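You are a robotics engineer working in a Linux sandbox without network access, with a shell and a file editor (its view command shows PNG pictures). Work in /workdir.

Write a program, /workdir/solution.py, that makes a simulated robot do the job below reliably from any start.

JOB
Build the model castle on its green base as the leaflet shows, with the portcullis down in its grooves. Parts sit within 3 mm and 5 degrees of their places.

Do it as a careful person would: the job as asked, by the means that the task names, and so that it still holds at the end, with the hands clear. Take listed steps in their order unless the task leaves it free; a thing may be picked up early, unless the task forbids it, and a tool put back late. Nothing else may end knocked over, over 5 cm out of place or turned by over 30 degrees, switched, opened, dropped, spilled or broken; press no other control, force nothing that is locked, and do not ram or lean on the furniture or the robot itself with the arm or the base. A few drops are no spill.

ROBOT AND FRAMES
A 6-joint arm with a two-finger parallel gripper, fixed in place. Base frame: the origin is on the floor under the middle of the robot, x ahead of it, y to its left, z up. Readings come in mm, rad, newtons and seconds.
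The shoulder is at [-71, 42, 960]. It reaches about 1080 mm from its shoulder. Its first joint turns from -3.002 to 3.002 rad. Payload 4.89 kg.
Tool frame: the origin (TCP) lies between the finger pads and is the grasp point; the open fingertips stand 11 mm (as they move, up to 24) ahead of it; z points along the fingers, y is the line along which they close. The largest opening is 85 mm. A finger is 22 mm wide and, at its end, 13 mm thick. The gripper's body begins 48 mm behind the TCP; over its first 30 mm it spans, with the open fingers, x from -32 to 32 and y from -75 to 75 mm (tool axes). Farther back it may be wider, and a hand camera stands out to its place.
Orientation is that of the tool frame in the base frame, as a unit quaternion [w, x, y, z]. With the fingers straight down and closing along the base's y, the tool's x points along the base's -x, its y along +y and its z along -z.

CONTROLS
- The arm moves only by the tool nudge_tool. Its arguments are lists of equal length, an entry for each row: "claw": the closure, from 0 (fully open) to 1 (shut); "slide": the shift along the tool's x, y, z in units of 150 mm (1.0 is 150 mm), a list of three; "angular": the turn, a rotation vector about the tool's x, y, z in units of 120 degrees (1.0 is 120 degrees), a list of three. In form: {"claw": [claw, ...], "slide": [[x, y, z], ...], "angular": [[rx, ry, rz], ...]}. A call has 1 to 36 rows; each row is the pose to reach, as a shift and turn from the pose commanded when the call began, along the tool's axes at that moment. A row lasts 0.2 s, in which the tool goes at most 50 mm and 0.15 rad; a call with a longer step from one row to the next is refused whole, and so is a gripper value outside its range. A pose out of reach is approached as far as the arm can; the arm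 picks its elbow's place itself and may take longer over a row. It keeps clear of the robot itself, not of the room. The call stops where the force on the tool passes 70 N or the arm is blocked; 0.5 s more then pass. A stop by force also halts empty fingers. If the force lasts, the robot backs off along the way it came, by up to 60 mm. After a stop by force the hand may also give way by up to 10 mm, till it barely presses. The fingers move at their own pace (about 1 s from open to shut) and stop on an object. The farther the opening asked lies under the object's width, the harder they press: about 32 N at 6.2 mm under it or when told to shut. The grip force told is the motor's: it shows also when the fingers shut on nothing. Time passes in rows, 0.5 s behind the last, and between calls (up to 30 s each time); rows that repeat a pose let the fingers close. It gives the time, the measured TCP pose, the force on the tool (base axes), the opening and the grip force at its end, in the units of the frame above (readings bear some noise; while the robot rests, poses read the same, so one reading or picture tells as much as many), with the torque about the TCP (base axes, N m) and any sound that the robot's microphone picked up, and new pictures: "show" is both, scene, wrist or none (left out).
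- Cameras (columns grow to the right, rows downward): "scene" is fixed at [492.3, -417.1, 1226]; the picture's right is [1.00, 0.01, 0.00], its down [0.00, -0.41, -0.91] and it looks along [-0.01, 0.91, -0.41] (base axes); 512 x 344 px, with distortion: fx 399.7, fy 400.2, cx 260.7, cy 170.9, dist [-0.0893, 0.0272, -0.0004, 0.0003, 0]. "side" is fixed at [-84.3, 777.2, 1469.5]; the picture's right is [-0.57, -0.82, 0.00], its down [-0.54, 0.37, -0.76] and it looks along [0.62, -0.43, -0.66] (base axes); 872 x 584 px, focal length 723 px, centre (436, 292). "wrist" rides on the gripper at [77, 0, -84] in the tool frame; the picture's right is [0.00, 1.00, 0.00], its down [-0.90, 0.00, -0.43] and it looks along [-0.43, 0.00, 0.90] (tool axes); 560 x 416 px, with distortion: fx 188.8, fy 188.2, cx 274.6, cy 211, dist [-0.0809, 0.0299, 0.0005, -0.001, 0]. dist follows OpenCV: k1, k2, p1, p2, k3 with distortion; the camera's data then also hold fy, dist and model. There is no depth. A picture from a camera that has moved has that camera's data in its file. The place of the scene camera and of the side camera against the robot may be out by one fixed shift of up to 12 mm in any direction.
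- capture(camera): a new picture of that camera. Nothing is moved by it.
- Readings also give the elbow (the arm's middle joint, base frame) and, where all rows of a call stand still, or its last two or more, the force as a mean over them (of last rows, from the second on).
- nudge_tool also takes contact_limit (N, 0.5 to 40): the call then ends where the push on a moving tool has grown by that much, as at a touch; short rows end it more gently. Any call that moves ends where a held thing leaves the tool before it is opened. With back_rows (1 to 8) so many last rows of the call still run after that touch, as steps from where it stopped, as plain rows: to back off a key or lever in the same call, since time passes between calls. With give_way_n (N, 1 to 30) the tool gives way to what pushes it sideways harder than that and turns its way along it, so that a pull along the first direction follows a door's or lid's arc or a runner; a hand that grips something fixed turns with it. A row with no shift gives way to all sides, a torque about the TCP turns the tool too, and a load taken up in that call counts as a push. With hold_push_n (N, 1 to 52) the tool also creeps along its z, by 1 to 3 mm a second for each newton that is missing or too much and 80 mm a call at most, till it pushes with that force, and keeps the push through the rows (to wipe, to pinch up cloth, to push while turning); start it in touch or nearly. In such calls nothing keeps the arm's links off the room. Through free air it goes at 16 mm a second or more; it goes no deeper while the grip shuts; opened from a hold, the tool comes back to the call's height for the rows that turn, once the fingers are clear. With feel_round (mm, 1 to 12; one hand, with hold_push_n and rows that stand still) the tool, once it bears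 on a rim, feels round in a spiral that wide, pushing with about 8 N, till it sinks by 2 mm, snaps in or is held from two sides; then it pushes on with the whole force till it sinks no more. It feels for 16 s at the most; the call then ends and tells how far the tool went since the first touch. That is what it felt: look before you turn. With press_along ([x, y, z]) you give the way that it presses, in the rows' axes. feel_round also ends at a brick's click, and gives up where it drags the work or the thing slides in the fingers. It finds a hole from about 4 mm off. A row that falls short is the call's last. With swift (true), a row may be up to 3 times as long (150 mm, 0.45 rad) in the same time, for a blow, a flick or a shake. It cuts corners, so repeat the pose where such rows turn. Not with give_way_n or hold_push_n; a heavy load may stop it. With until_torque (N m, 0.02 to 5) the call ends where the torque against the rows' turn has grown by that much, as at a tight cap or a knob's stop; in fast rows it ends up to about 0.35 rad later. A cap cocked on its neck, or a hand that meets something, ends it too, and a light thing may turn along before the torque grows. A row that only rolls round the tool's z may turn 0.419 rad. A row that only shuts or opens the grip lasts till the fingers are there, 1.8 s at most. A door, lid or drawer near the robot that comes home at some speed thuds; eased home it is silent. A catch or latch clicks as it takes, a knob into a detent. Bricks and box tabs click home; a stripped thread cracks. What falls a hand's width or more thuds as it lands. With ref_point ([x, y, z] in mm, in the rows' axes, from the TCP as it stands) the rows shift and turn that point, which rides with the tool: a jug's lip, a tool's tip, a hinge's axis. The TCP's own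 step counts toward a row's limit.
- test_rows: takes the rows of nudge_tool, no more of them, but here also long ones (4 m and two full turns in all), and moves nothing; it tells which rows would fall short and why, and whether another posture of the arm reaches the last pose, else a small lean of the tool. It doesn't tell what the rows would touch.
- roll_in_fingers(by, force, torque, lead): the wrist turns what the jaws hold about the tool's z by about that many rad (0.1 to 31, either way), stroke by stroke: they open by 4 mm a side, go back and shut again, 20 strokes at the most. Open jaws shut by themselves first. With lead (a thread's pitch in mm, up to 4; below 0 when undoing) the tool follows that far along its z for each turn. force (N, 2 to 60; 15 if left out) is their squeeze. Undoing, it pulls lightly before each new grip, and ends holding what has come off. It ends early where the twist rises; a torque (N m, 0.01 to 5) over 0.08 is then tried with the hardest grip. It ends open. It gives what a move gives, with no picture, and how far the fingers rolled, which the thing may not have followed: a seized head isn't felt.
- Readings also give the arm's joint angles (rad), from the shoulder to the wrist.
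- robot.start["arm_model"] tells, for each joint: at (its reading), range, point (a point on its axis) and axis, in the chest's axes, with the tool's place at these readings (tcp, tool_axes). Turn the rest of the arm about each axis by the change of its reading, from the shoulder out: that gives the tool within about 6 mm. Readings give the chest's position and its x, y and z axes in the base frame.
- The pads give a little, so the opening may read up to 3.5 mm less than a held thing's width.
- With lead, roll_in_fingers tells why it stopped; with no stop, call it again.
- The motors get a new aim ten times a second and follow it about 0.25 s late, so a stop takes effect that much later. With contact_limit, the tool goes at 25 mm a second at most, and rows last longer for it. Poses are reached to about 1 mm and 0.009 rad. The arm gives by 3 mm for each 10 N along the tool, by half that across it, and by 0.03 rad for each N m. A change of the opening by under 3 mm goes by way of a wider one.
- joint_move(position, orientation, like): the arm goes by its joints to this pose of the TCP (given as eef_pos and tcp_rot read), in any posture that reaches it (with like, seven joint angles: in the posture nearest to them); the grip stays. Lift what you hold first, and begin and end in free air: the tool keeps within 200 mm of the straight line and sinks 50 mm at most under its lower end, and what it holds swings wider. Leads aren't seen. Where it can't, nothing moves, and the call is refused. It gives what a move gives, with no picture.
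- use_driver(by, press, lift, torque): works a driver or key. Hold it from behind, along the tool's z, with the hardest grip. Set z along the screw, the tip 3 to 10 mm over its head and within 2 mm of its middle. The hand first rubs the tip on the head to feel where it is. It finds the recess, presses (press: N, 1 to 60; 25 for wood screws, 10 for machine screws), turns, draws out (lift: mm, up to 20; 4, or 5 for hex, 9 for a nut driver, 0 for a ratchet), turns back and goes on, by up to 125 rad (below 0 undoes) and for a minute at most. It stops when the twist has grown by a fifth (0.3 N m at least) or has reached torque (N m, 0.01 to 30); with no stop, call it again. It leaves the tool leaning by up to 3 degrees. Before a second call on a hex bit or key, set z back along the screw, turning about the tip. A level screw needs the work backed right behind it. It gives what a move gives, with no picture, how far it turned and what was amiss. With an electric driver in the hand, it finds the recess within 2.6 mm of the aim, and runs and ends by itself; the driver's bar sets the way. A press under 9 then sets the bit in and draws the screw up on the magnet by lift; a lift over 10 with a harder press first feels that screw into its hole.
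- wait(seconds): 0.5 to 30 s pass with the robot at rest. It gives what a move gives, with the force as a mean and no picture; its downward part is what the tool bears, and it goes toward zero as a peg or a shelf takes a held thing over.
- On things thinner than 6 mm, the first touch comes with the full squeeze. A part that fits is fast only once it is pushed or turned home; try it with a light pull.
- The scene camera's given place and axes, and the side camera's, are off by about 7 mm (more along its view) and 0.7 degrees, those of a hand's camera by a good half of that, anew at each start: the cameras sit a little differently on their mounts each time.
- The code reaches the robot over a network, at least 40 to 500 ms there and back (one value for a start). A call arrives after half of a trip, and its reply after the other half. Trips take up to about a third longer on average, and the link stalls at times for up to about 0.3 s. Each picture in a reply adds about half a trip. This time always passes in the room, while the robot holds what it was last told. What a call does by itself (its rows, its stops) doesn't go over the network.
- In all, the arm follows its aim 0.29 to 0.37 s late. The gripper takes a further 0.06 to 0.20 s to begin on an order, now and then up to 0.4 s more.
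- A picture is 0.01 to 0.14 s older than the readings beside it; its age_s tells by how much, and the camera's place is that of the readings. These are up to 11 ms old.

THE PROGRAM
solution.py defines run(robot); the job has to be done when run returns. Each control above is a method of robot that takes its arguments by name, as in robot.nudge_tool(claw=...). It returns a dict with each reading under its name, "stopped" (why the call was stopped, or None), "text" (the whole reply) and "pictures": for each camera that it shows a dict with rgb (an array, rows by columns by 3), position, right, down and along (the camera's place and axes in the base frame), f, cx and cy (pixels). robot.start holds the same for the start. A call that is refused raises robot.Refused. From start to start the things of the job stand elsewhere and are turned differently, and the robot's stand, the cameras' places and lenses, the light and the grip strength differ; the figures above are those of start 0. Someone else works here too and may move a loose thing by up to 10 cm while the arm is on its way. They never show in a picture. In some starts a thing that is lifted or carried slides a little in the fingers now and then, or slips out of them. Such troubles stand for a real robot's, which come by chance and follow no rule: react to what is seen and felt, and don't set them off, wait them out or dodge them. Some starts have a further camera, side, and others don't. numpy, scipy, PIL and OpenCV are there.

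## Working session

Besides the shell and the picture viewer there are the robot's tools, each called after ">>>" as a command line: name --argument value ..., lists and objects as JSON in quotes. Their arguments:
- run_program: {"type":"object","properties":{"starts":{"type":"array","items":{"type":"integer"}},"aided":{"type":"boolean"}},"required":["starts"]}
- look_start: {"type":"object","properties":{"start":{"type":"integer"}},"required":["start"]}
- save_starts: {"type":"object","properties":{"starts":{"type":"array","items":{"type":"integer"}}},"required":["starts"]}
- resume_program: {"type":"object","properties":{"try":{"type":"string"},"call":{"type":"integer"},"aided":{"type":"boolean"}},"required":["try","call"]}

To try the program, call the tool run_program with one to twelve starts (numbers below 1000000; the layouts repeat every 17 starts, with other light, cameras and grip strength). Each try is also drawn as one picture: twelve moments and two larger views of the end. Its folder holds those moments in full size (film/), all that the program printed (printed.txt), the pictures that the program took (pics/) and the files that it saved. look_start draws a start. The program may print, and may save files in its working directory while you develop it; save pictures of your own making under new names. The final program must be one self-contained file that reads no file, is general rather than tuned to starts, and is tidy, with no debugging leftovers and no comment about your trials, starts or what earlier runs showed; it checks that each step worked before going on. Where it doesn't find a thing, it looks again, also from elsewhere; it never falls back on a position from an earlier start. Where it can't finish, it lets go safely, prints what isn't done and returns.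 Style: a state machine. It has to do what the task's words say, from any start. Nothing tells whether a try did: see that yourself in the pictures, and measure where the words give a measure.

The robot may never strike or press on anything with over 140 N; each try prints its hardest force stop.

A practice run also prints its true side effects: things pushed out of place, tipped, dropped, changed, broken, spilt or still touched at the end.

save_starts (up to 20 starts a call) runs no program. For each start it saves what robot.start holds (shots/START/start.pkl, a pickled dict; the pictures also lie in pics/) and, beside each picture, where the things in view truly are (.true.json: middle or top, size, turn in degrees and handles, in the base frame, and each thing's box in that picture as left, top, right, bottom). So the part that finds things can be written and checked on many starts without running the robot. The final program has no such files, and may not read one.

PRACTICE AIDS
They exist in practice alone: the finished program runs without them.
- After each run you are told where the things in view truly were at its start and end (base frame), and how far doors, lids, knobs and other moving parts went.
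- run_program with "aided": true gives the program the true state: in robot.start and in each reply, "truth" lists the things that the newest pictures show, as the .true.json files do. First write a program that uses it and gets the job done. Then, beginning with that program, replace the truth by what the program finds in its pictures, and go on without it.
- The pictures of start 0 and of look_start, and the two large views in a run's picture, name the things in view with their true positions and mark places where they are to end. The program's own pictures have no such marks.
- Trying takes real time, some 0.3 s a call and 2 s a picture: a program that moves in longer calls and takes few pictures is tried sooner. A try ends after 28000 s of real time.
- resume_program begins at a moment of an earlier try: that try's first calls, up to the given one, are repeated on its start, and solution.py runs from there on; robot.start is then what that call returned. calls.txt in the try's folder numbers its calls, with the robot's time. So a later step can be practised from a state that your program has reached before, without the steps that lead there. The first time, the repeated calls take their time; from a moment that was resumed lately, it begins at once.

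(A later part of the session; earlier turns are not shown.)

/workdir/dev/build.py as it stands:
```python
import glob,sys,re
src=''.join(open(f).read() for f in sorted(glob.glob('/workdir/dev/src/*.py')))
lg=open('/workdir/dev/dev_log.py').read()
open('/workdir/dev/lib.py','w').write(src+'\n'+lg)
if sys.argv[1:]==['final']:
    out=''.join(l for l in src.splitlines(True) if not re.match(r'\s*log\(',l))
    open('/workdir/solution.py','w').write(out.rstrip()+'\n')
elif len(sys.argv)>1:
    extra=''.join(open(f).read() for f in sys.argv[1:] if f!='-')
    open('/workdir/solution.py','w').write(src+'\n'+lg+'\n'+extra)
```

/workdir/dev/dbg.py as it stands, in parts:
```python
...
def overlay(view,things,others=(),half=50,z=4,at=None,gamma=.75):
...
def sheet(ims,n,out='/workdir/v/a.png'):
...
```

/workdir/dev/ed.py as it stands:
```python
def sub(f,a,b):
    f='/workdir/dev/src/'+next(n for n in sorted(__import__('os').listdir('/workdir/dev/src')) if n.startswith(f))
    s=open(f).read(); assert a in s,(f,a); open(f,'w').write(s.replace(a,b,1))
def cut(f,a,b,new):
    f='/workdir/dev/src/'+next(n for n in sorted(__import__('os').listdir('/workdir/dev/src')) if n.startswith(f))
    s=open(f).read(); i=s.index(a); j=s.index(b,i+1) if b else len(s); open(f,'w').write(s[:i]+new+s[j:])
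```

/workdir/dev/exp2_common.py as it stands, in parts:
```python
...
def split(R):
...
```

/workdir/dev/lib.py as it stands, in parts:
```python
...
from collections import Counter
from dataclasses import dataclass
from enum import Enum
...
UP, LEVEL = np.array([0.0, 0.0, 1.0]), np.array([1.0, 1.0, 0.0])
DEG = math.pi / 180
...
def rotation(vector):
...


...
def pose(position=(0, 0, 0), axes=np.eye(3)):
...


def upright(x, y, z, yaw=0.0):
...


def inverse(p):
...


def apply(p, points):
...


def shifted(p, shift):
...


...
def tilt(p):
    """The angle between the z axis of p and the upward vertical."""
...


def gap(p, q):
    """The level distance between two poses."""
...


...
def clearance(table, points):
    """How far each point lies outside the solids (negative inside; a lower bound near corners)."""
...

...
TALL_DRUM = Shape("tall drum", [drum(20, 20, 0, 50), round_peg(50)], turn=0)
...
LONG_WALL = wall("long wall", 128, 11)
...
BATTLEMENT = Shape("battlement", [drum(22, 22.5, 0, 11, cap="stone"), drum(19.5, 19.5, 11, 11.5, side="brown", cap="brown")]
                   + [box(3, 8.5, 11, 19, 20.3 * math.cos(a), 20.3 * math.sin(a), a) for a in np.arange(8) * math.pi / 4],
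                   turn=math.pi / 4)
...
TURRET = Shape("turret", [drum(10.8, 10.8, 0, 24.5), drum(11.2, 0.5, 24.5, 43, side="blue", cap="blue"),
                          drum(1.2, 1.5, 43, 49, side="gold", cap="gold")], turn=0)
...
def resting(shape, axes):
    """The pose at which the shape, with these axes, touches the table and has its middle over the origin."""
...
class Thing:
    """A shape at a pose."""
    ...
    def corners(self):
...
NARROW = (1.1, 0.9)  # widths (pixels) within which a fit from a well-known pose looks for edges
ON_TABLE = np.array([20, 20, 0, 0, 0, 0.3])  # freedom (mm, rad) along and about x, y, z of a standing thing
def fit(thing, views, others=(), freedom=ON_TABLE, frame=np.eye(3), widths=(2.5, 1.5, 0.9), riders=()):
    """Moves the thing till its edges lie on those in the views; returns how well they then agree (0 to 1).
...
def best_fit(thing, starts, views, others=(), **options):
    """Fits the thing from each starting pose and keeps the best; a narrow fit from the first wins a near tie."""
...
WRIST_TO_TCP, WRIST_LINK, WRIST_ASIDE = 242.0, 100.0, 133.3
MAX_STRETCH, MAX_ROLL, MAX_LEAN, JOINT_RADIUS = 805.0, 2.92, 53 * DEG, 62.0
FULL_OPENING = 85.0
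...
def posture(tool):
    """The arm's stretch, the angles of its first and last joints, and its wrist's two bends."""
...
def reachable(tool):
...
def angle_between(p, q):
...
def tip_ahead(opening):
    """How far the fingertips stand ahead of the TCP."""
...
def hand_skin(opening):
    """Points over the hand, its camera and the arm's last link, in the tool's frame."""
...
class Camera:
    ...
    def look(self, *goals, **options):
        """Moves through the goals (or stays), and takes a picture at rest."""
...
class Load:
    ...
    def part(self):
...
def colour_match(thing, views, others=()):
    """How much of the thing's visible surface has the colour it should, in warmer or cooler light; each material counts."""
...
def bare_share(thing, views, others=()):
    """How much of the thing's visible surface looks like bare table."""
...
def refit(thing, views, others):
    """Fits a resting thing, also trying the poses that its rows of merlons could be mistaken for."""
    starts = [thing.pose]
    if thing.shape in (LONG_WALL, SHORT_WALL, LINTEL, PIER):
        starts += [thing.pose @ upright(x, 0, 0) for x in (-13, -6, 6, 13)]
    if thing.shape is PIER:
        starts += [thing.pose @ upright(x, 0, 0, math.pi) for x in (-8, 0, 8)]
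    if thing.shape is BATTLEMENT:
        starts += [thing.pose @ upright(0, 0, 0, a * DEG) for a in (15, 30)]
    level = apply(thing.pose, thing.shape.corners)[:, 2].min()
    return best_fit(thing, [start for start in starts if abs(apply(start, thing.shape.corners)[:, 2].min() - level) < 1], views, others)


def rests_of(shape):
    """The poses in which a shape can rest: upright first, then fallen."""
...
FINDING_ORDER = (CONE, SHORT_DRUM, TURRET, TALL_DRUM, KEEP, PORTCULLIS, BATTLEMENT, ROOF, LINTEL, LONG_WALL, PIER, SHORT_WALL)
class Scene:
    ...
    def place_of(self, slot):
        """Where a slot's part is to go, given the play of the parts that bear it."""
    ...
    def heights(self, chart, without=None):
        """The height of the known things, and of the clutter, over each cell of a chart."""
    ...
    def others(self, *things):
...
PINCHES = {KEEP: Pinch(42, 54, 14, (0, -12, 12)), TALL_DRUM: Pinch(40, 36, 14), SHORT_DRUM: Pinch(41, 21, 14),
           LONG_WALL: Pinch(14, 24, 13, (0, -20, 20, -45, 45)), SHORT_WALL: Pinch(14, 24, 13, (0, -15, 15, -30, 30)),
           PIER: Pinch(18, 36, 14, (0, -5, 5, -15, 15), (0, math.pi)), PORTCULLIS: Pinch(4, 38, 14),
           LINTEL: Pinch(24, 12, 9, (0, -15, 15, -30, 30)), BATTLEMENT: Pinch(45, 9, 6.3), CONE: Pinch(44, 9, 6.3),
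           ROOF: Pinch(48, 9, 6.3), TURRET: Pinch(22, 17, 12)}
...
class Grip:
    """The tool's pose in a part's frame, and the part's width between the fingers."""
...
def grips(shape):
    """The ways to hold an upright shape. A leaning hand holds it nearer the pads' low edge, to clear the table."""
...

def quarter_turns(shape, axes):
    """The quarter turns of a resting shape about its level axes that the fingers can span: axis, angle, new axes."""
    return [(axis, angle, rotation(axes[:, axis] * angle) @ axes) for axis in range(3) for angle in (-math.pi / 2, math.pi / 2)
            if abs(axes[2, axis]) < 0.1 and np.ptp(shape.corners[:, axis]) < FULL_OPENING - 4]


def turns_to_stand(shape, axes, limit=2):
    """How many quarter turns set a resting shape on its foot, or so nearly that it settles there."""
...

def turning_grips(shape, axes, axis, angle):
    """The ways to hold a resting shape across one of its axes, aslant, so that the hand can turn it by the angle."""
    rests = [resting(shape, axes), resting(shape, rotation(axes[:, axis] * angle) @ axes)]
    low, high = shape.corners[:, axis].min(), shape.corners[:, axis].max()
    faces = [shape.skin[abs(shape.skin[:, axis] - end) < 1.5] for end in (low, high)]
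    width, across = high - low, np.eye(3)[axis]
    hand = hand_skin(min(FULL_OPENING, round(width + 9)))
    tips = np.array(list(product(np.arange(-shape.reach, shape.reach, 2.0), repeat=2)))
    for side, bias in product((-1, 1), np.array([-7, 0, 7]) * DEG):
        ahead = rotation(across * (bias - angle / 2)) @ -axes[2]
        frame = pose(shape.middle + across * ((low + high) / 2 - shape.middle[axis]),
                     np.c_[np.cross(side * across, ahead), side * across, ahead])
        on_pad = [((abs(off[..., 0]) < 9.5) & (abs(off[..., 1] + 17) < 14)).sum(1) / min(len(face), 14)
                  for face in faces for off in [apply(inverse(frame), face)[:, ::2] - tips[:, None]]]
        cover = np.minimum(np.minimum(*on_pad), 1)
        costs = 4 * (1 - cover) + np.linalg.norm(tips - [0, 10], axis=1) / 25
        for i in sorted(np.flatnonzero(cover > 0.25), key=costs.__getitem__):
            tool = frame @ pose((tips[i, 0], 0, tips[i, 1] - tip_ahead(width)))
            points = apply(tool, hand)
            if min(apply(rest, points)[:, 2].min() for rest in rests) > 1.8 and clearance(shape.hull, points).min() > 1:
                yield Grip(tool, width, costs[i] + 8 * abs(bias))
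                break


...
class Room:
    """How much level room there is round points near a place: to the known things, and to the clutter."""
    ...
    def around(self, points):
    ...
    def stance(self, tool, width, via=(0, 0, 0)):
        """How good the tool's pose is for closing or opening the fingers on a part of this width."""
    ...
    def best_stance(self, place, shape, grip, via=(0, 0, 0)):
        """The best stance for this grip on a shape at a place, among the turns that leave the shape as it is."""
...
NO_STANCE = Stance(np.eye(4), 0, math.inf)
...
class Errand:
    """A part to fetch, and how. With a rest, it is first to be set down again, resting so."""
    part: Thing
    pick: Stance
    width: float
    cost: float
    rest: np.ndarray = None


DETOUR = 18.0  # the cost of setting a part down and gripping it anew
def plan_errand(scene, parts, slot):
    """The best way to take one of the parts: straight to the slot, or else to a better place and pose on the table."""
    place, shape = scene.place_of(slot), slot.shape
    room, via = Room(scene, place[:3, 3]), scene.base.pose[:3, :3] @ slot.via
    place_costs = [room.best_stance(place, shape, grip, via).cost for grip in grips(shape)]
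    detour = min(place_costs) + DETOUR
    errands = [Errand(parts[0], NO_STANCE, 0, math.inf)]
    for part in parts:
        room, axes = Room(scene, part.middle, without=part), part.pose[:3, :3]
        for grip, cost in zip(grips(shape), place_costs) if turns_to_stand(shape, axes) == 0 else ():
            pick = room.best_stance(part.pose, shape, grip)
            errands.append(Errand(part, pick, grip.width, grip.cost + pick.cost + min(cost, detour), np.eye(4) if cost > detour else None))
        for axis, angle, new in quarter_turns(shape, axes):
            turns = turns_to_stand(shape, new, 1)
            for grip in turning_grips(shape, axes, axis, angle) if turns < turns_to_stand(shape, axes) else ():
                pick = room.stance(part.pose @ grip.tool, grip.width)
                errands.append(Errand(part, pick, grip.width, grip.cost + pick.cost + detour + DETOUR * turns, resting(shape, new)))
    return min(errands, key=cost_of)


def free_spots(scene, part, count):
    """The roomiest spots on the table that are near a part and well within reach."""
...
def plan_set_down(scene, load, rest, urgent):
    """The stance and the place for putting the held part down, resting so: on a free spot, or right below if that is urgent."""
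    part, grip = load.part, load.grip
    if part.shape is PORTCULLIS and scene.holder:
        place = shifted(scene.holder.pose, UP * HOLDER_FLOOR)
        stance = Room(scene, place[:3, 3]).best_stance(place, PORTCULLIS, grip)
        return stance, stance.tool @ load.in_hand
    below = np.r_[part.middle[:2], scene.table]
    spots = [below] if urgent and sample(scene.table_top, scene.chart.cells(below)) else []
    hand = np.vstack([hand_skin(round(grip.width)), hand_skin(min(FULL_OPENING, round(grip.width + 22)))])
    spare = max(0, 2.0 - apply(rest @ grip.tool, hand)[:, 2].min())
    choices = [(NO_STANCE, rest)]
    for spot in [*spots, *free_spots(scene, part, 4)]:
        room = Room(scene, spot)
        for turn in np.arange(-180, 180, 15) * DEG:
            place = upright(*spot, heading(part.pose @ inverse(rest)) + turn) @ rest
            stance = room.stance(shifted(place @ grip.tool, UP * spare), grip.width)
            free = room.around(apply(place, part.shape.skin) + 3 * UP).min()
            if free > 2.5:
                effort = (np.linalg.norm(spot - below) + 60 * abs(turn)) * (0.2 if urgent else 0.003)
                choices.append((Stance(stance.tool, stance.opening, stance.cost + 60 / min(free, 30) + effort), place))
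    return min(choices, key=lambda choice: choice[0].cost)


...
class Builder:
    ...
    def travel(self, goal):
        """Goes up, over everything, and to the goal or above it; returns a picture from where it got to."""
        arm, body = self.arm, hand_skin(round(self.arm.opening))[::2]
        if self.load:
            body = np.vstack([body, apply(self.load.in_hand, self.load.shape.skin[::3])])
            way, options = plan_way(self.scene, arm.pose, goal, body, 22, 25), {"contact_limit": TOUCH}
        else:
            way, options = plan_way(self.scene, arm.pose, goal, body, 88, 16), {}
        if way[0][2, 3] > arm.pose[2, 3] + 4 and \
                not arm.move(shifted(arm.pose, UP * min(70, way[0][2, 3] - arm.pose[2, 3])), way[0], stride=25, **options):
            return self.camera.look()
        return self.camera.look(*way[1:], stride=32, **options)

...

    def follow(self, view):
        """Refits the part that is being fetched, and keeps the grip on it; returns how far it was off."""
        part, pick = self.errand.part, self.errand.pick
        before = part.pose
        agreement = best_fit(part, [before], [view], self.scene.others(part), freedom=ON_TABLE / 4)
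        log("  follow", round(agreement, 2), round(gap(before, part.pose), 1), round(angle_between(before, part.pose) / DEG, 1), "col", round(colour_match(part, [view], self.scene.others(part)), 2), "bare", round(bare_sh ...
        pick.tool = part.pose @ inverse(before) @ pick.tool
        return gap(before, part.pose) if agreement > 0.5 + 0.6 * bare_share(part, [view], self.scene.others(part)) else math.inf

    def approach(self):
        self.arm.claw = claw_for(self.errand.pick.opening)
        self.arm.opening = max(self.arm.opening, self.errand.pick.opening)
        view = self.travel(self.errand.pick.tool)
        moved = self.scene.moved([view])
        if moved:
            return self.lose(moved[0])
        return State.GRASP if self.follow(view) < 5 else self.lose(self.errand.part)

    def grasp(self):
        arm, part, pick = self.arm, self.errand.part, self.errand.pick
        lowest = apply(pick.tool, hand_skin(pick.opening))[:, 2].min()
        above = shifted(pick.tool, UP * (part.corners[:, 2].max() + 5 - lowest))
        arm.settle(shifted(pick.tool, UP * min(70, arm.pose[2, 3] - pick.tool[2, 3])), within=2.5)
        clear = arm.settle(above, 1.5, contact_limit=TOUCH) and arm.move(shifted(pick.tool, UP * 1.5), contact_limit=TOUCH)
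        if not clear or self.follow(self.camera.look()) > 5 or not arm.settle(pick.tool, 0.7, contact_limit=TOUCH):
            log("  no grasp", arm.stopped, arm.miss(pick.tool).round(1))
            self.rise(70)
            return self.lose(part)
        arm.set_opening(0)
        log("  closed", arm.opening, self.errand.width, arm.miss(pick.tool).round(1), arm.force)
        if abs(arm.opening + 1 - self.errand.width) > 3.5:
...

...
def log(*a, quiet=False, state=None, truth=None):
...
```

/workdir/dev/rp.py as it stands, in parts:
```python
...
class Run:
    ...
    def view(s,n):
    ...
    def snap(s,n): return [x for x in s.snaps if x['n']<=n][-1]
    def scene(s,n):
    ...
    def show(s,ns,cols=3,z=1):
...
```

```bash
cd /workdir/dev; grep -n "" ../runs/014_start10/out.txt | sed -n '8,60p' | cut -c1-130; cat > t33.py <<'E'
from rp import *
for sh in FINDING_ORDER:
    for rest in rests_of(sh)[1:]:
        ax=rest[:3,:3];print(sh.name,rest[2,:3].round(1),'turns',turns_to_stand(sh,ax),[ (a,round(an),[round(g.cost,1) for g in turning_grips(sh,ax,a,an)]) for a,an,new in quarter_turns(sh,ax) if turns_to_stand(sh,new,1)<turns_to_stand(sh,ax)])
R=Run('014_start10');R.show([n for n in R.pics if 33<n<60][:9],3,0.9)
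E
python3 t33.py
```

```text
8:  STRESS topple long wall to up axis [-1.  0. -0.]
9:[32] 75s APPROACH long wall
10:  follow 0.67 0.9 0.3 col 0.9 bare 0.0
11:[34] 112s GRASP long wall
12:  follow 0.68 0.5 0.2 col 0.93 bare 0.0
13:  closed 14.1 14.0 [-0.1  0.4 -0.1] [-1.  -0.2  0.1]
14:  gripped 0.66 [-0.1  0.3 -0.1] 0.2
15:[43] 126s LIFT long wall
16:  in hand 0.67 [-0.1 -0.  -0.1] [ 0.  -0.4 -0. ] 28.8 like 0.94 0.49
17:[44] 128s SET_DOWN long wall
18:  set down at [-113.  129.   73.] 5.2
19:  in hand 0.68 [-0.3 -0.1 -0.1] [ 0.  -0.4  0.1] 29.0 like 0.40 0.26
20:  set down True [-1.  -0.4  0.4]
21:[49] 145s SEARCH long wall
22:  confirm long wall 90 559 [(90, 559), (90, 386), (90, -137), (90, -233), (180, -465), (180, -465)]
23:  search [] TRUTH long castle wall [ 0.  1. -1.] tilt 90
24:[55] 163s PLAN long wall
25:  STRESS topple long wall to up axis [-0.  0. -1.]
26:[55] 163s APPROACH long wall
27:  follow 0.4 1.8 2.0 col 0.58 bare 0.12
28:[56] 184s SEARCH long wall
29:  confirm long wall 90 711 [(90, 711), (90, 361), (180, 58), (180, 58), (0, 26), (0, 26)]
30:  search [] TRUTH long castle wall [-0. -0. -1.] tilt 90
31:[62] 202s PLAN long wall
32:  STRESS erect long wall up axis [0. 1. 0.] cost inf
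33:  STRESS FAIL no grip long wall
34:  STRESS topple tall drum to up axis [ 0. -1. -0.]
35:[62] 202s APPROACH tall drum
36:  follow 0.83 0.1 0.1 col 0.74 bare 0.01
37:[63] 229s GRASP tall drum
38:  follow 0.82 0.2 0.0 col 0.57 bare 0.0
39:  closed 40.2 40.229166666666664 [-0.6  0.1 -0.4] [ 0.1 -0.7  0.2]
40:  gripped 0.77 [-0.1  0.2  0.1] 0.0
41:[69] 240s LIFT tall drum
42:  in hand 0.81 [-0.7 -0.   0.5] [-0.  -1.5  0. ] 29.3 like 0.90 0.23
43:[70] 242s SET_DOWN tall drum
44:  STRESS FAIL there is no room to set the tall drum down
45:[70] 242s GIVE_UP tall drum
46:  STRESS FAIL there is no room to set the tall drum down
47:cpu 124 calls 74
cone roof [ 0.   0.8 -0.5] turns 1 [(0, -2, [np.float64(1.2), np.float64(0.2), np.float64(3.3), np.float64(0.2), np.float64(1.3)])]
short drum [0. 1. 0.] turns 1 [(0, -2, [np.float64(1.7), np.float64(0.4), np.float64(4.1), np.float64(0.6), np.float64(1.3)])]
short drum [ 0.  0. -1.] turns 2 [(0, -2, [np.float64(1.0), np.float64(0.2), np.float64(3.5), np.float64(0.1), np.float64(1.3)]), (0, 2, [np.float64(1.3), np.float64(0.1), np.float64(3.5), np.float64(0.2), np.float64(1.0)]), (1, -2, [np.float64(1.0), np.float64(0.2), np.float64(3.5), np.float64(0.1), np.float64(1.3)]), (1, 2, [np.float64(1.3), np.float64(0.1), np.float64(3.5), np.float64(0.2), np.float64(1.0)])]
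turret [0. 1. 0.] turns 1 [(0, -2, [np.float64(1.8), np.float64(1.2), np.float64(4.1), np.float64(1.4), np.float64(1.9)])]
tall drum [0. 1. 0.] turns 1 [(0, -2, [np.float64(1.6), np.float64(0.7), np.float64(1.7), np.float64(0.5), np.float64(1.1)])]
keep [0. 1. 0.] turns 1 [(0, -2, [np.float64(1.0), np.float64(0.0), np.float64(1.4), np.float64(1.0), np.float64(0.0), np.float64(1.0)])]
portcullis [0. 1. 0.] turns 1 [(0, -2, [])]
battlement [0. 1. 0.] turns 1 [(0, -2, [np.float64(2.9), np.float64(1.9), np.float64(4.2), np.float64(1.9), np.float64(2.4)])]
battlement [ 0.  0. -1.] turns 2 [(0, -2, [np.float64(2.4), np.float64(1.9), np.float64(4.2), np.float64(1.9), np.float64(2.5)]), (0, 2, [np.float64(2.5), np.float64(1.9), np.float64(4.2), np.float64(1.9), np.float64(2.4)]), (1, -2, [np.float64(2.4), np.float64(1.9), np.float64(4.2), np.float64(1.9), np.float64(2.5)]), (1, 2, [np.float64(2.5), np.float64(1.9), np.float64(4.2), np.float64(1.9), np.float64(2.4)])]
keep roof [0. 1. 0.] turns 1 [(0, -2, [np.float64(1.8), np.float64(0.5), np.float64(2.4), np.float64(0.8), np.float64(1.8)])]
keep roof [-1.  0.  0.] turns 1 [(1, -2, [np.float64(1.7), np.float64(0.5), np.float64(1.9), np.float64(0.8), np.float64(1.8)])]
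keep roof [ 0.  0. -1.] turns 2 [(0, -2, [np.float64(1.2), np.float64(0.3), np.float64(1.4), np.float64(0.2), np.float64(1.2)]), (0, 2, [np.float64(1.2), np.float64(0.2), np.float64(1.4), np.float64(0.3), np.float64(1.2)]), (1, -2, [np.float64(1.2), np.float64(0.3), np.float64(1.4), np.float64(0.2), np.float64(1.2)]), (1, 2, [np.float64(1.2), np.float64(0.2), np.float64(1.4), np.float64(0.3), np.float64(1.2)])]
lintel [0. 1. 0.] turns 1 [(0, -2, [np.float64(1.2), np.float64(2.1), np.float64(2.2), np.float64(1.2)])]
lintel [-1.  0.  0.] turns 1 [(1, -2, [np.float64(1.2), np.float64(0.2), np.float64(1.1), np.float64(4.5), np.float64(0.2), np.float64(1.1)])]
lintel [ 0.  0. -1.] turns 2 [(0, -2, [np.float64(1.2), np.float64(0.7), np.float64(1.3), np.float64(1.2)]), (0, 2, [np.float64(1.2), np.float64(1.3), np.float64(0.7), np.float64(1.2)]), (1, -2, [np.float64(1.1), np.float64(0.2), np.float64(4.2), np.float64(1.1), np.float64(0.2), np.float64(1.2)]), (1, 2, [np.float64(1.2), np.float64(0.2), np.float64(1.1), np.float64(4.2), np.float64(0.2), np.float64(1.1)])]
long wall [0. 1. 0.] turns 2 [(2, -2, [np.float64(4.2), np.float64(5.1), np.float64(5.0)]), (2, 2, [np.float64(5.0), np.float64(5.1), np.float64(4.2)])]
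long wall [-1.  0.  0.] turns 1 [(1, -2, [np.float64(1.0), np.float64(0.0), np.float64(1.0), np.float64(1.3), np.float64(0.0), np.float64(1.0)])]
long wall [ 0.  0. -1.] turns 2 [(1, -2, [np.float64(1.0), np.float64(0.0), np.float64(1.3), np.float64(1.0), np.float64(0.0), np.float64(1.0)]), (1, 2, [np.float64(1.0), np.float64(0.0), np.float64(1.0), np.float64(1.3), np.float64(0.0), np.float64(1.0)])]
gate pier [0. 1. 0.] turns 1 [(0, -2, [np.float64(2.1), np.float64(1.1), np.float64(2.1), np.float64(1.4), np.float64(2.0)])]
gate pier [-0. -1.  0.] turns 1 [(0, 2, [np.float64(2.0), np.float64(1.4), np.float64(2.1), np.float64(1.1), np.float64(2.1)])]
gate pier [-1.  0.  0.] turns 1 [(1, -2, [np.float64(1.0), np.float64(0.0), np.float64(1.2), np.float64(1.1), np.float64(0.0), np.float64(1.0)])]
gate pier [1. 0. 0.] turns 1 [(1, 2, [np.float64(1.0), np.float64(0.0), np.float64(1.1), np.float64(1.2), np.float64(0.0), np.float64(1.0)])]
gate pier [ 0.  0. -1.] turns 2 [(0, -2, [np.float64(2.1), np.float64(1.4), np.float64(2.1), np.float64(1.1), np.float64(2.1)]), (0, 2, [np.float64(2.1), np.float64(1.1), np.float64(2.1), np.float64(1.4), np.float64(2.1)]), (1, -2, [np.float64(1.0), np.float64(0.0), np.float64(1.1), np.float64(1.2), np.float64(0.0), np.float64(1.0)]), (1, 2, [np.float64(1.0), np.float64(0.0), np.float64(1.2), np.float64(1.1), np.float64(0.0), np.float64(1.0)])]
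short wall [0. 1. 0.] turns 1 [(0, -2, [np.float64(2.8), np.float64(4.2), np.float64(1.9), np.float64(3.0)])]
short wall [-1.  0.  0.] turns 1 [(1, -2, [np.float64(1.0), np.float64(0.0), np.float64(1.0), np.float64(1.3), np.float64(0.0), np.float64(1.0)])]
short wall [ 0.  0. -1.] turns 2 [(0, -2, [np.float64(3.0), np.float64(1.8), np.float64(3.1), np.float64(2.7)]), (0, 2, [np.float64(2.7), np.float64(3.1), np.float64(1.8), np.float64(3.0)]), (1, -2, [np.float64(1.0), np.float64(0.0), np.float64(1.3), np.float64(1.0), np.float64(0.0), np.float64(1.0)]), (1, 2, [np.float64(1.0), np.float64(0.0), np.float64(1.0), np.float64(1.3), np.float64(0.0), np.float64(1.0)])]
```

View /workdir/v/a.png

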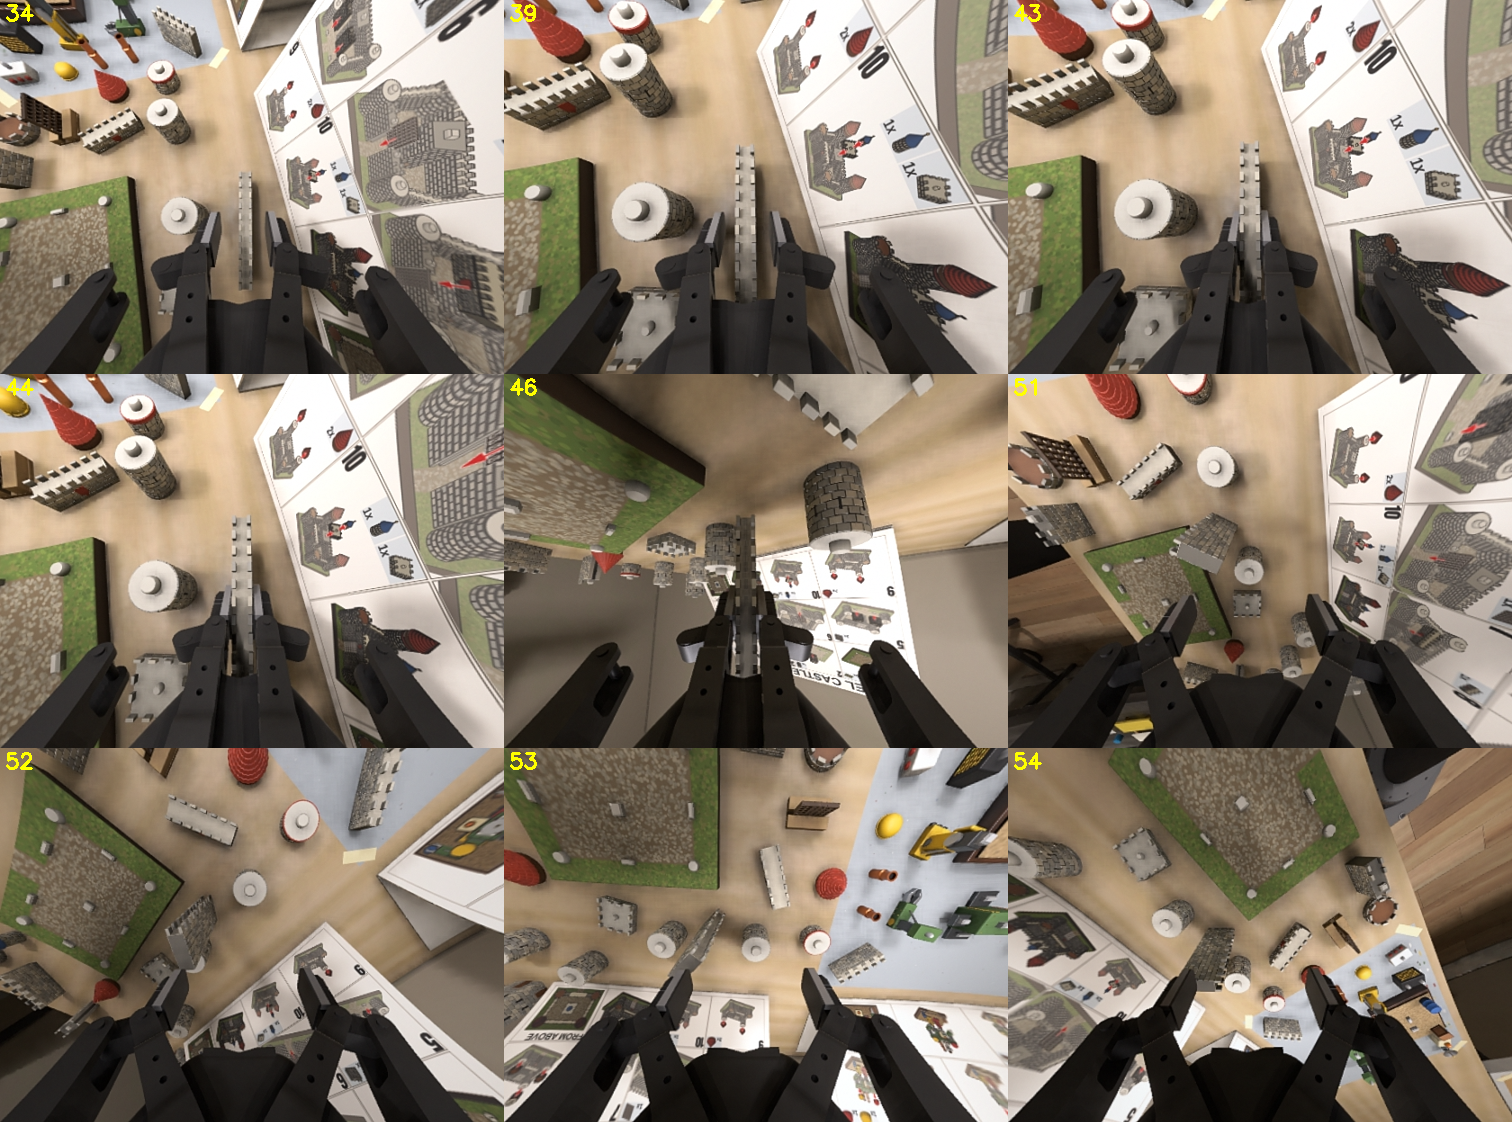

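```bash
cd /workdir/dev; cat > t34.py <<'E'
from rp import *
def why(room,tool,width):
    stretch,_,roll,joints=posture(tool)
    if not reachable(tool): return 'roll' if stretch<805 else 'far'
    if not reachable(shifted(tool,UP*70)): return 'far70'
    if -tool[2,2]<=math.cos(MAX_LEAN): return 'lean'
    if room.around(joints-UP*JOINT_RADIUS)[0]<JOINT_RADIUS: return 'joint'
    pts=apply(tool,hand_skin(min(85,round(width+5))))
    if pts[:,2].min()<room.table+1.5: return 'table'
    return 'ok' if room.stance(tool,width).cost<math.inf else 'things'
R=Run('014_start10');S=R.scene(70);x=R.snap(70)
held=x['held'];tool=R.view(70).tool;part=Thing(TALL_DRUM,tool@held);print(part.pose.round(2),tool.round(2))
ax=S.part.pose[:3,:3]
for a,an,new in quarter_turns(TALL_DRUM,R.scene(62).loose[0].pose[:3,:3]*0+[t for t in R.scene(62).loose if t.shape is TALL_DRUM and gap(t.pose,part.pose)<9][0].pose[:3,:3]):
    rest=resting(TALL_DRUM,new)
    if rest[2,1]>-.9: continue
    print(Counter(why(room,upright(*spot,t*DEG)@rest@inverse(held),40) for spot in free_spots(S,part,4) for room in [Room(S,spot)] for t in range(0,360,15)),tilt(rest@inverse(held))/DEG)
for name,n,sh in(('014_start10',62,LONG_WALL),('014_start25',400,LONG_WALL),('014_start25',400,TURRET),('014_start25',400,BATTLEMENT)):
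    R=Run(name);S=R.scene(n);p=max([t for t in S.loose if t.shape is sh],key=lambda t:tilt(t.pose));room=Room(S,p.middle,without=p);ax=p.pose[:3,:3]
    print(sh.name,apply(inverse(S.base.pose),p.middle).round(),[(a,[why(room,p.pose@g.tool,g.width) for g in turning_grips(sh,ax,a,an)]) for a,an,new in quarter_turns(sh,ax) if turns_to_stand(sh,new,1)<turns_to_stand(sh,ax)])
E
python3 t34.py; grep -B3 -A3 "no grasp" ../runs/014_start25/out.txt | cut -c1-120
```

```text
[[  0.69   0.72  -0.02 647.88]
 [ -0.72   0.69  -0.02 500.99]
 [ -0.     0.03   1.   760.19]
 [  0.     0.     0.     1.  ]] [[ -0.57  -0.69   0.44 643.8 ]
 [ -0.55   0.72   0.43 496.9 ]
 [ -0.62  -0.    -0.79 797.5 ]
 [  0.     0.     0.     1.  ]]
Counter({'lean': 78, 'far': 9, 'roll': 8, 'far70': 1}) 126.54284733959281
long wall [-112.  169.    7.] [(2, ['things', 'roll', 'roll']), (2, ['far', 'far', 'far'])]
long wall [-177.  -58.    7.] [(2, ['things', 'things', 'things']), (2, ['things', 'things', 'things'])]
turret [-35. 139.  11.] [(0, ['things', 'things', 'roll', 'roll', 'roll'])]
battlement [-246.  -22.   23.] []
  follow 0.81 2.4 6.5 col 0.84 bare 0.02
[113] 334s GRASP turret
  follow 0.82 6.9 1.2 col 0.84 bare 0.0
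  no grasp None [ 4.4 -4.8 -1. ]
[119] 344s SEARCH turret
  confirm turret 90 212 [(90, 212), (90, -20), (0, -74), (0, -74), (0, -74), (0, -74)]
  search [] TRUTH long castle wall [-0.  0.  0.] tilt 90
--
  follow 0.8 1.4 0.3 col 0.8 bare 0.01
[127] 372s GRASP short drum
  follow 0.72 5.4 0.1 col 0.69 bare 0.0
  no grasp None [ 5.4  2.2 -1.9]
[133] 382s SEARCH short drum
  confirm short drum 0 605 [(0, 605), (0, 605), (0, 605), (0, 605), (180, 147), (180, 147)]
  search [] TRUTH long castle wall [-0.  0.  0.] tilt 90
```

```bash
cd /workdir/dev; cat > t30.py <<'E'
from rp import *
R=Run('014_start25');ims=[]
for n0,n1 in((113,118),(127,132)):
    S=R.scene(n0);p=S.part;O=S.others(p)
    for n in(n0,n1):
        v=R.view(n);ims.append(overlay(v,[p],O,half=60,z=3))
    for fr in (ON_TABLE/4,np.array([2,2,1,0,0,.05])):
        t=Thing(p.shape,p.pose);a0=fit(t,[v],O,fr,widths=NARROW);d0=(t.pose-p.pose)[:3,3].round(1)
        t=Thing(p.shape,p.pose);a=fit(t,[v],O,fr);print(v.n,round(a0,2),d0,round(a,2),(t.pose-p.pose)[:3,3].round(1));ims.append(overlay(v,[t],O,half=60,z=3))
sheet(ims,4)
E
python3 t30.py
```

```text
118 0.82 [ 4.4 -5.3  0. ] 0.79 [ 4.5 -5.6  0. ]
118 0.82 [ 3.  -3.4  0.3] 0.79 [ 3.  -3.7  0.3]
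132 0.72 [4.9 2.3 0. ] 0.72 [5.  2.5 0. ]
132 0.69 [2.7 0.2 0.4] 0.69 [2.6 0.2 0.5]
```

View /workdir/v/a.png

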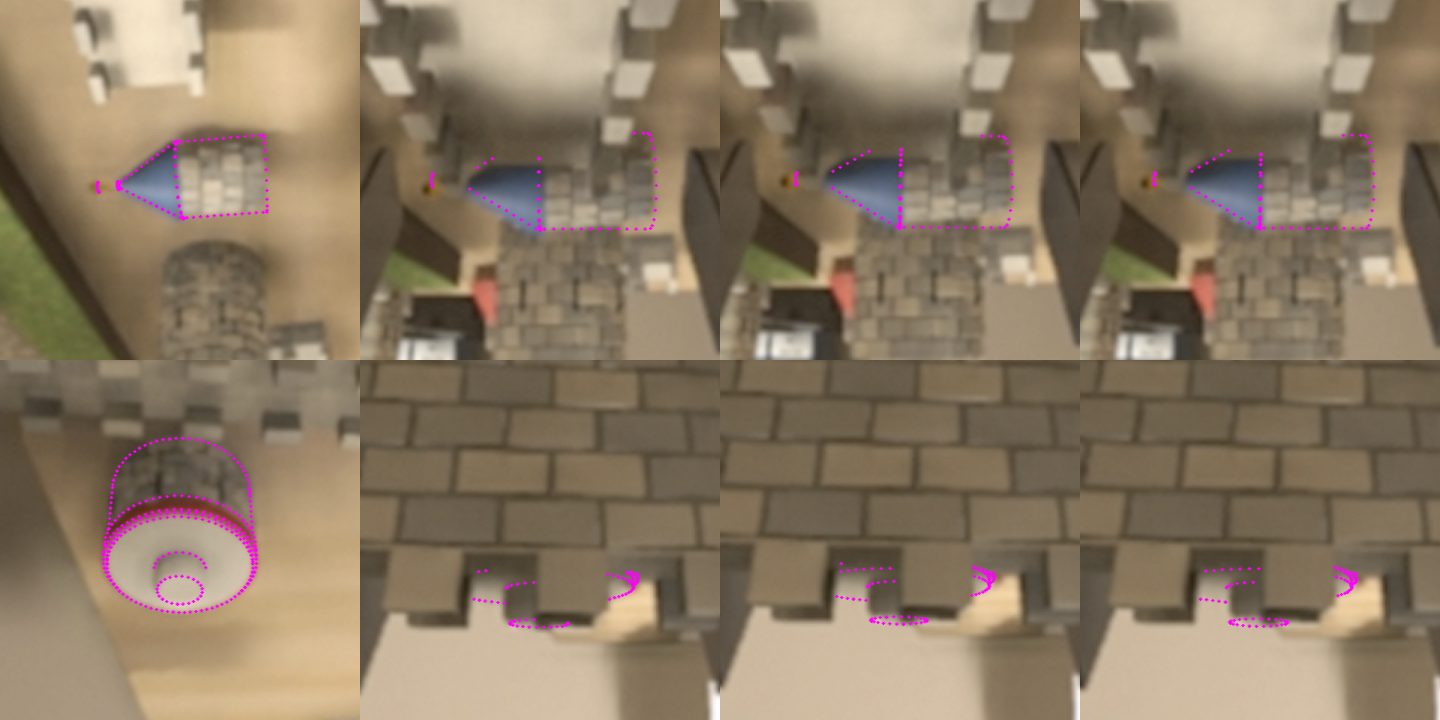

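```bash
cd /workdir/dev; cat > e7.py <<'E'
from ed import *
sub('40','53 * DEG','56 * DEG')
cut('65','def quarter_turns','def turning_grips','''def quarter_turns(shape, axes, angles=(-math.pi / 2, math.pi / 2)):
    """The quarter turns of a resting shape about its level axes that the fingers can span: axis, angle, new axes."""
    return [(axis, angle, rotation(axes[:, axis] * angle) @ axes) for axis in range(3) for angle in angles
            if abs(axes[2, axis]) < 0.1 and np.ptp(shape.corners[:, axis]) < FULL_OPENING - 4]


def turns_to_stand(shape, axes, limit=2):
    """How many quarter turns set a resting shape on its foot, or so nearly that it settles there."""
    if axes[2, 2] > 0.8:
        return 0
    return 1 + min((turns_to_stand(shape, new, limit - 1) for _, _, new in quarter_turns(shape, axes) if limit), default=math.inf)


''')
sub('65','''                yield Grip(tool, width, costs[i] + 8 * abs(bias))
                break
''','''                yield Grip(tool, width, costs[i] + 8 * abs(bias) + 3 * (axes[2] @ tool[:3, 0] < -0.3))
                break


def righting_grips(shape, axes):
    """The grips by which a fallen shape can be turned nearer to standing, each with the axes that it then has."""
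    return [(grip, new) for axis, angle, new in quarter_turns(shape, axes)
            if turns_to_stand(shape, new, 1) < turns_to_stand(shape, axes) for grip in turning_grips(shape, axes, axis, angle)]
''')
sub('65','''    """The ways to hold a resting shape across one of its axes, aslant, so that the hand can turn it by the angle."""
''','''    """The ways to hold a resting shape across one of its axes, aslant, so that the hand can turn it by the angle.

    Those that have the camera on top are preferred.
    """
''')
cut('65','''        for axis, angle, new in quarter_turns(shape, axes):
            turns =''','''    return min(errands''','''        if turns_to_stand(shape, axes):
            lifting = [(grip, axes) for axis, _, _ in quarter_turns(shape, axes, [0]) for grip in turning_grips(shape, axes, axis, 0)]
            for grip, new in righting_grips(shape, axes) + lifting:
                pick = room.stance(part.pose @ grip.tool, grip.width)
                cost = grip.cost + pick.cost + detour + DETOUR * turns_to_stand(shape, new)
                errands.append(Errand(part, pick, grip.width, cost, resting(shape, new)))
''')
sub('65','''    choices = [(NO_STANCE, rest)]
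''','''    onward, choices = righting_grips(part.shape, rest[:3, :3]), [(NO_STANCE, rest)]
''')
sub('65','''            if free > 2.5:
                effort = (np.linalg.norm(spot - below) + 60 * abs(turn)) * (0.2 if urgent else 0.003)
''','''            if free > 2.5 and stance.cost < math.inf:
                effort = (np.linalg.norm(spot - below) + 60 * abs(turn)) * (0.2 if urgent else 0.003)
                effort += min([99] + [g.cost + room.stance(place @ g.tool, g.width).cost for g, _ in onward])
''')
sub('65','free_spots(scene, part, 4)','free_spots(scene, part, 4 if urgent else 8)')
# lying round things keep their x axis level
sub('55','''    if thing.shape is BATTLEMENT:
''','''    if thing.shape is BATTLEMENT and abs(thing.pose[2, 2]) > 0.5:
''')
# travel body, follow
sub('70','''        arm, body = self.arm, hand_skin(round(self.arm.opening))[::2]
''','''        arm, span = self.arm, max(self.arm.opening, FULL_OPENING * (1 - self.arm.claw))
        body = np.vstack([hand_skin(round(span))[::2], [(0, y, tip_ahead(span)) for y in np.linspace(-span / 2, span / 2, 7)]])
''')
sub('70','''        self.arm.opening = max(self.arm.opening, self.errand.pick.opening)
''','')
cut('70','    def follow(self','    def approach','''    def follow(self, view):
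        """Refits the part that is being fetched to its pictures, and keeps the grip on it; returns whether it is there."""
        part, pick, views = self.errand.part, self.errand.pick, self.errand.views
        before, others = part.pose, self.scene.others(part)
        views.append(view)
        agreement = best_fit(part, [before], views, others, freedom=ON_TABLE / 4)
        log("  follow", round(agreement, 2), round(gap(before, part.pose), 1), round(angle_between(before, part.pose) / DEG, 1), "col", round(colour_match(part, [view], others), 2), "bare", round(bare_share(part, [view], others), 2))
        pick.tool = part.pose @ inverse(before) @ pick.tool
        return gap(before, part.pose) < 5 and agreement > 0.5 + 0.6 * bare_share(part, [view], others)

''')
sub('70','if self.follow(view) < 5 else','if self.follow(view) else')
sub('70','self.follow(self.camera.look()) > 5','not self.follow(self.camera.look())')
sub('65','''    rest: np.ndarray = None
''','''    rest: np.ndarray = None
    views: list = field(default_factory=list)
''')
sub('00','import dataclass','import dataclass, field')
E
python3 e7.py; python3 build.py; cat > t35.py <<'E'
from rp import *
class L: pass
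for name,n,sh in(('014_start10',62,LONG_WALL),('014_start25',400,LONG_WALL),('014_start25',400,TURRET)):
    R=Run(name);S=R.scene(n);p=max([t for t in S.loose if t.shape is sh],key=lambda t:tilt(t.pose));slot=next(s for s in S.slots if s.shape is sh);slot.on=()
    for k in range(5):
        t0=time.time();e=plan_errand(S,[p],slot);print(sh.name,p.pose[2,:3].round(1),apply(inverse(S.base.pose),p.middle).round(),round(e.cost,1),'lean',round(180-tilt(e.pick.tool)/DEG),end=' ')
        if e.rest is None or e.cost==math.inf: print();break
        l=L();l.part=Thing(sh,p.pose);l.in_hand=inverse(e.pick.tool)@p.pose;l.grip=Grip(inverse(l.in_hand),e.width);S.loose.remove(p)
        st,pl=plan_set_down(S,l,e.rest,False);print('set',round(st.cost,1),round(time.time()-t0,1));p.pose=pl;S.loose.append(p)
E
python3 t35.py
```

```text
long wall [0. 1. 0.] [-112.  169.    7.] inf lean 180 
long wall [0. 1. 0.] [-177.  -58.    7.] inf lean 180 
turret [0. 1. 0.] [-35. 139.  11.] 44.4 lean 0 set 9.4 7.3
turret [0. 1. 0.] [-32. 196.  11.] 25.0 lean 45 set 105.1 4.9
turret [-0. -0.  1.] [154. -28.  24.] 6.3 lean 0 
```

```bash
cd /workdir/dev; cat > t36.py <<'E'
exec(open('t34.py').read().split("R=Run")[0])
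for name,n,sh in(('014_start10',62,LONG_WALL),('014_start25',400,LONG_WALL)):
    R=Run(name);S=R.scene(n);p=max([t for t in S.loose if t.shape is sh],key=lambda t:tilt(t.pose));room=Room(S,p.middle,without=p);ax=p.pose[:3,:3]
    print([(a,[(why(room,p.pose@g.tool,g.width),round(g.cost,1),(p.pose@g.tool)[2,3].round(1)) for g in turning_grips(sh,ax,a,0)]) for a,an,new in quarter_turns(sh,ax,[0])])
    slot=next(s for s in S.slots if s.shape is sh);place=S.place_of(slot);room=Room(S,place[:3,3]);print(min(room.best_stance(place,sh,g,S.base.pose[:3,:3]@slot.via).cost for g in grips(sh)))
    print([(t.shape.name,round(float(clearance(t.shape.hull,apply(inverse(t.pose),p.skin)).min()),1)) for t in S.others(p) if np.linalg.norm(t.middle-p.middle)<200])
E
python3 t36.py
```

```text
[(2, [('things', np.float64(4.1), np.float64(765.1)), ('table', np.float64(3.1), np.float64(763.7)), ('things', np.float64(4.1), np.float64(765.0)), ('roll', np.float64(4.1), np.float64(765.0)), ('roll', np.float64(3.1), np.float64(763.7)), ('roll', np.float64(4.1), np.float64(765.1))])]
2.71738323059977
[('cone roof', 91.5), ('short drum', 107.8), ('tall drum', 33.3), ('tall drum', 16.8), ('keep roof', 107.5), ('lintel', 46.4)]
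[(2, [('things', np.float64(4.1), np.float64(764.1)), ('table', np.float64(3.1), np.float64(762.7)), ('things', np.float64(4.1), np.float64(764.1)), ('things', np.float64(4.1), np.float64(764.1)), ('table', np.float64(3.1), np.float64(762.7)), ('things', np.float64(4.1), np.float64(764.1))])]
2.7476800148151868
[('base', 15.4), ('tall drum', 108.2), ('portcullis', 24.6), ('short wall', 30.0), ('gate pier', 2.7), ('gate pier', 51.1), ('battlement', 6.0), ('portcullis holder', 5.8)]
```

```bash
cd /workdir/dev; cat > e8.py <<'E'
from ed import *
sub('65','''    hand = hand_skin(min(FULL_OPENING, round(width + 9)))
''','''    hand, offsets = hand_skin(round(width + 3)), PINCHES[shape].offsets if axis else (0,)
''')
sub('65','''    for side, bias in product((-1, 1), np.array([-7, 0, 7]) * DEG):''','''    for side, bias, offset in product((-1, 1), np.array([-7, 0, 7]) * DEG, offsets):''')
sub('65','''np.linalg.norm(tips - [0, 10], axis=1) / 25''','''np.linalg.norm(tips - [0, 10] - offset * frame[0, [0, 2]], axis=1) / 25 + abs(offset) / 12''')
sub('65','> 1.8 and clearance(shape.hull, points).min() > 1:','> 1.6 and clearance(shape.hull, points).min() > 1:')
sub('65','''min([99] + [g.cost + room.stance(place @ g.tool, g.width).cost for g, _ in onward])''','''min([g.cost + room.stance(place @ g.tool, g.width).cost for g, _ in onward] + [99 * bool(onward)])''')
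E
python3 e8.py; python3 build.py; python3 t35.py; python3 t33.py 2>&1 | sed 's/np.float64//g; s/[()]//g' | cut -c1-150 | grep -E "wall|turret|lintel|batt"
```

```text
long wall [0. 1. 0.] [-112.  169.    7.] 62.9 lean 38 set 7.9 28.1
long wall [-1.  0.  0.] [-104.  140.   64.] 23.9 lean 45 set 12.4 12.7
long wall [-0.  0.  1.] [166.   8.  21.] 6.4 lean 0 
long wall [0. 1. 0.] [-177.  -58.    7.] 73.0 lean 7 set inf 19.4
long wall [0. 1. 0.] [ -26. -697. -733.] inf lean 180 
turret [0. 1. 0.] [-35. 139.  11.] 35.6 lean 38 set 6.0 4.3
turret [-0. -0.  1.] [154. -28.  24.] 6.3 lean 0 
turret [0. 1. 0.] turns 1 [0, -2, [5.5, 4.2, 4.1, 1.4, 1.9]]
battlement [0. 1. 0.] turns 1 [0, -2, [5.9, 4.9, 7.2, 1.9, 2.9]]
battlement [ 0.  0. -1.] turns 2 [0, -2, [5.9, 4.9, 4.2, 1.9, 2.5], 0, 2, [2.5, 1.9, 4.2, 4.9, 5.9], 1, -2, [5.9, 4.9, 4.2, 1.9, 2.5], 1, 2, [2.5, 1.9
lintel [0. 1. 0.] turns 1 [0, -2, [4.2, 5.1, 2.2, 1.2]]
lintel [-1.  0.  0.] turns 1 [1, -2, [4.2, 5.4, 5.4, 6.6, 6.9, 3.2, 4.4, 4.4, 5.7, 5.9, 4.1, 5.4, 5.5, 6.6, 7.3, 4.2, 5.4, 5.5, 6.9, 6.9, 0.2, 1.4, 1.
lintel [ 0.  0. -1.] turns 2 [0, -2, [4.2, 3.7, 1.3, 1.2], 0, 2, [1.2, 1.3, 3.7, 4.2], 1, -2, [4.1, 5.4, 5.4, 6.6, 6.8, 3.2, 4.4, 4.4, 5.7, 5.9, 7.2, 
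long wall [0. 1. 0.] turns 2 [2, -2, [9.0, 9.9, 11.4, 11.1, 14.5, 5.1, 7.6, 6.1, 10.7, 8.2, 5.0, 6.0, 7.5, 8.4, 10.5], 2, 2, [5.0, 7.5, 6.0, 10.5, 8.4
long wall [-1.  0.  0.] turns 1 [1, -2, [4.0, 5.7, 5.7, 7.7, 7.9, 3.0, 4.7, 4.7, 6.8, 6.8, 4.0, 5.7, 5.7, 7.7, 8.1, 1.3, 3.0, 3.0, 5.1, 5.0, 0.0, 1.7,
long wall [ 0.  0. -1.] turns 2 [1, -2, [4.0, 5.7, 5.6, 7.8, 7.8, 3.0, 4.7, 4.7, 6.8, 6.8, 4.3, 6.0, 6.0, 8.1, 8.1, 1.0, 2.7, 2.7, 4.7, 5.1, 0.0, 1.7,
short wall [0. 1. 0.] turns 1 [0, -2, [6.3, 2.7, 3.2]]
short wall [-1.  0.  0.] turns 1 [1, -2, [4.0, 5.3, 5.3, 6.5, 6.8, 3.0, 4.3, 4.3, 5.5, 5.8, 4.0, 5.3, 5.4, 6.5, 7.3, 1.3, 2.5, 2.6, 3.8, 4.0, 0.0, 1.3
short wall [ 0.  0. -1.] turns 2 [0, -2, [6.2, 5.7, 7.0, 3.3], 0, 2, [3.3, 7.0, 5.7, 6.2], 1, -2, [4.0, 5.3, 5.3, 6.5, 6.8, 3.0, 4.3, 4.3, 5.5, 5.9, 4
```

```bash
cd /workdir/dev; cat > e9.py <<'E'
from ed import *
cut('65','''        for i in sorted(np.flatnonzero(cover''','''

def righting_grips''','''        lowest = np.min([apply(rest @ frame, hand - UP * tip_ahead(width))[:, 2].min() + tips @ (rest @ frame)[2, [0, 2]] for rest in rests], 0)
        for i in sorted(np.flatnonzero((cover > 0.25) & (lowest > 1.6)), key=costs.__getitem__)[:40]:
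            tool = frame @ pose((tips[i, 0], 0, tips[i, 1] - tip_ahead(width)))
            if clearance(shape.hull, apply(tool, hand)).min() > 1:
                yield Grip(tool, width, costs[i] + 8 * abs(bias) + 3 * (axes[2] @ tool[:3, 0] < -0.3))
                break
''')
E
python3 e9.py; python3 build.py; cat > t36.py <<'E'
exec(open('t34.py').read().split("R=Run")[0])
R=Run('014_start25');S=R.scene(400);sh=LONG_WALL;p=max([t for t in S.loose if t.shape is sh],key=lambda t:tilt(t.pose));slot=next(s for s in S.slots if s.shape is sh)
t0=time.time();e=plan_errand(S,[p],slot);print(time.time()-t0,e.cost);g=inverse(p.pose)@e.pick.tool;S.loose.remove(p)
for spot in free_spots(S,p,8):
    room=Room(S,spot);print(apply(inverse(S.base.pose),spot).round(),Counter((why(room,shifted(upright(*spot,t*DEG)@e.rest@g,UP),42),bool(room.around(apply(upright(*spot,t*DEG)@e.rest,sh.skin)+3*UP).min()>2.5)) for t in range(0,360,15)))
print(S.table, apply(e.rest,sh.skin)[:,2].min(),apply(e.rest@g,hand_skin(42))[:,2].min())
E
python3 t36.py
```

```text
6.350952386856079 73.02775627906087
[-164.  -34.    0.] Counter({('ok', False): 14, ('things', False): 8, ('roll', False): 2})
[-148.  -82.    0.] Counter({('things', False): 18, ('ok', False): 4, ('roll', False): 2})
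[154. -28.   0.] Counter({('things', False): 16, ('ok', False): 6, ('roll', False): 2})
[-142.   12.    0.] Counter({('things', False): 19, ('ok', False): 2, ('things', True): 1, ('roll', True): 1, ('roll', False): 1})
[-210.  -12.    0.] Counter({('things', False): 21, ('roll', False): 2, ('ok', False): 1})
[-226.  -60.    0.] Counter({('things', False): 15, ('ok', False): 7, ('roll', False): 2})
[204. -20.   0.] Counter({('things', False): 15, ('ok', False): 7, ('roll', False): 2})
[-288.   76.    0.] Counter({('things', False): 17, ('ok', False): 6, ('roll', False): 1})
739.5708250162443 0.0 1.168673564333126
```

```bash
cd /workdir/dev; cat > t37.py <<'E'
from rp import *
ims=[]
for name in sys.argv[1:]:
    R=Run(name);S=R.scene(40);k,c=S.heights(S.chart)
    ims.append(np.dstack([S.table_top*70,np.clip(k*3+60*(k>0),0,255),np.clip(c*3,0,255)]).astype(np.uint8)[::-1])
sheet(ims,3)
E
python3 t37.py 014_start25 014_start10 012_start18 012_start13 012_start31 012_start3
```

```text
(no output)
```

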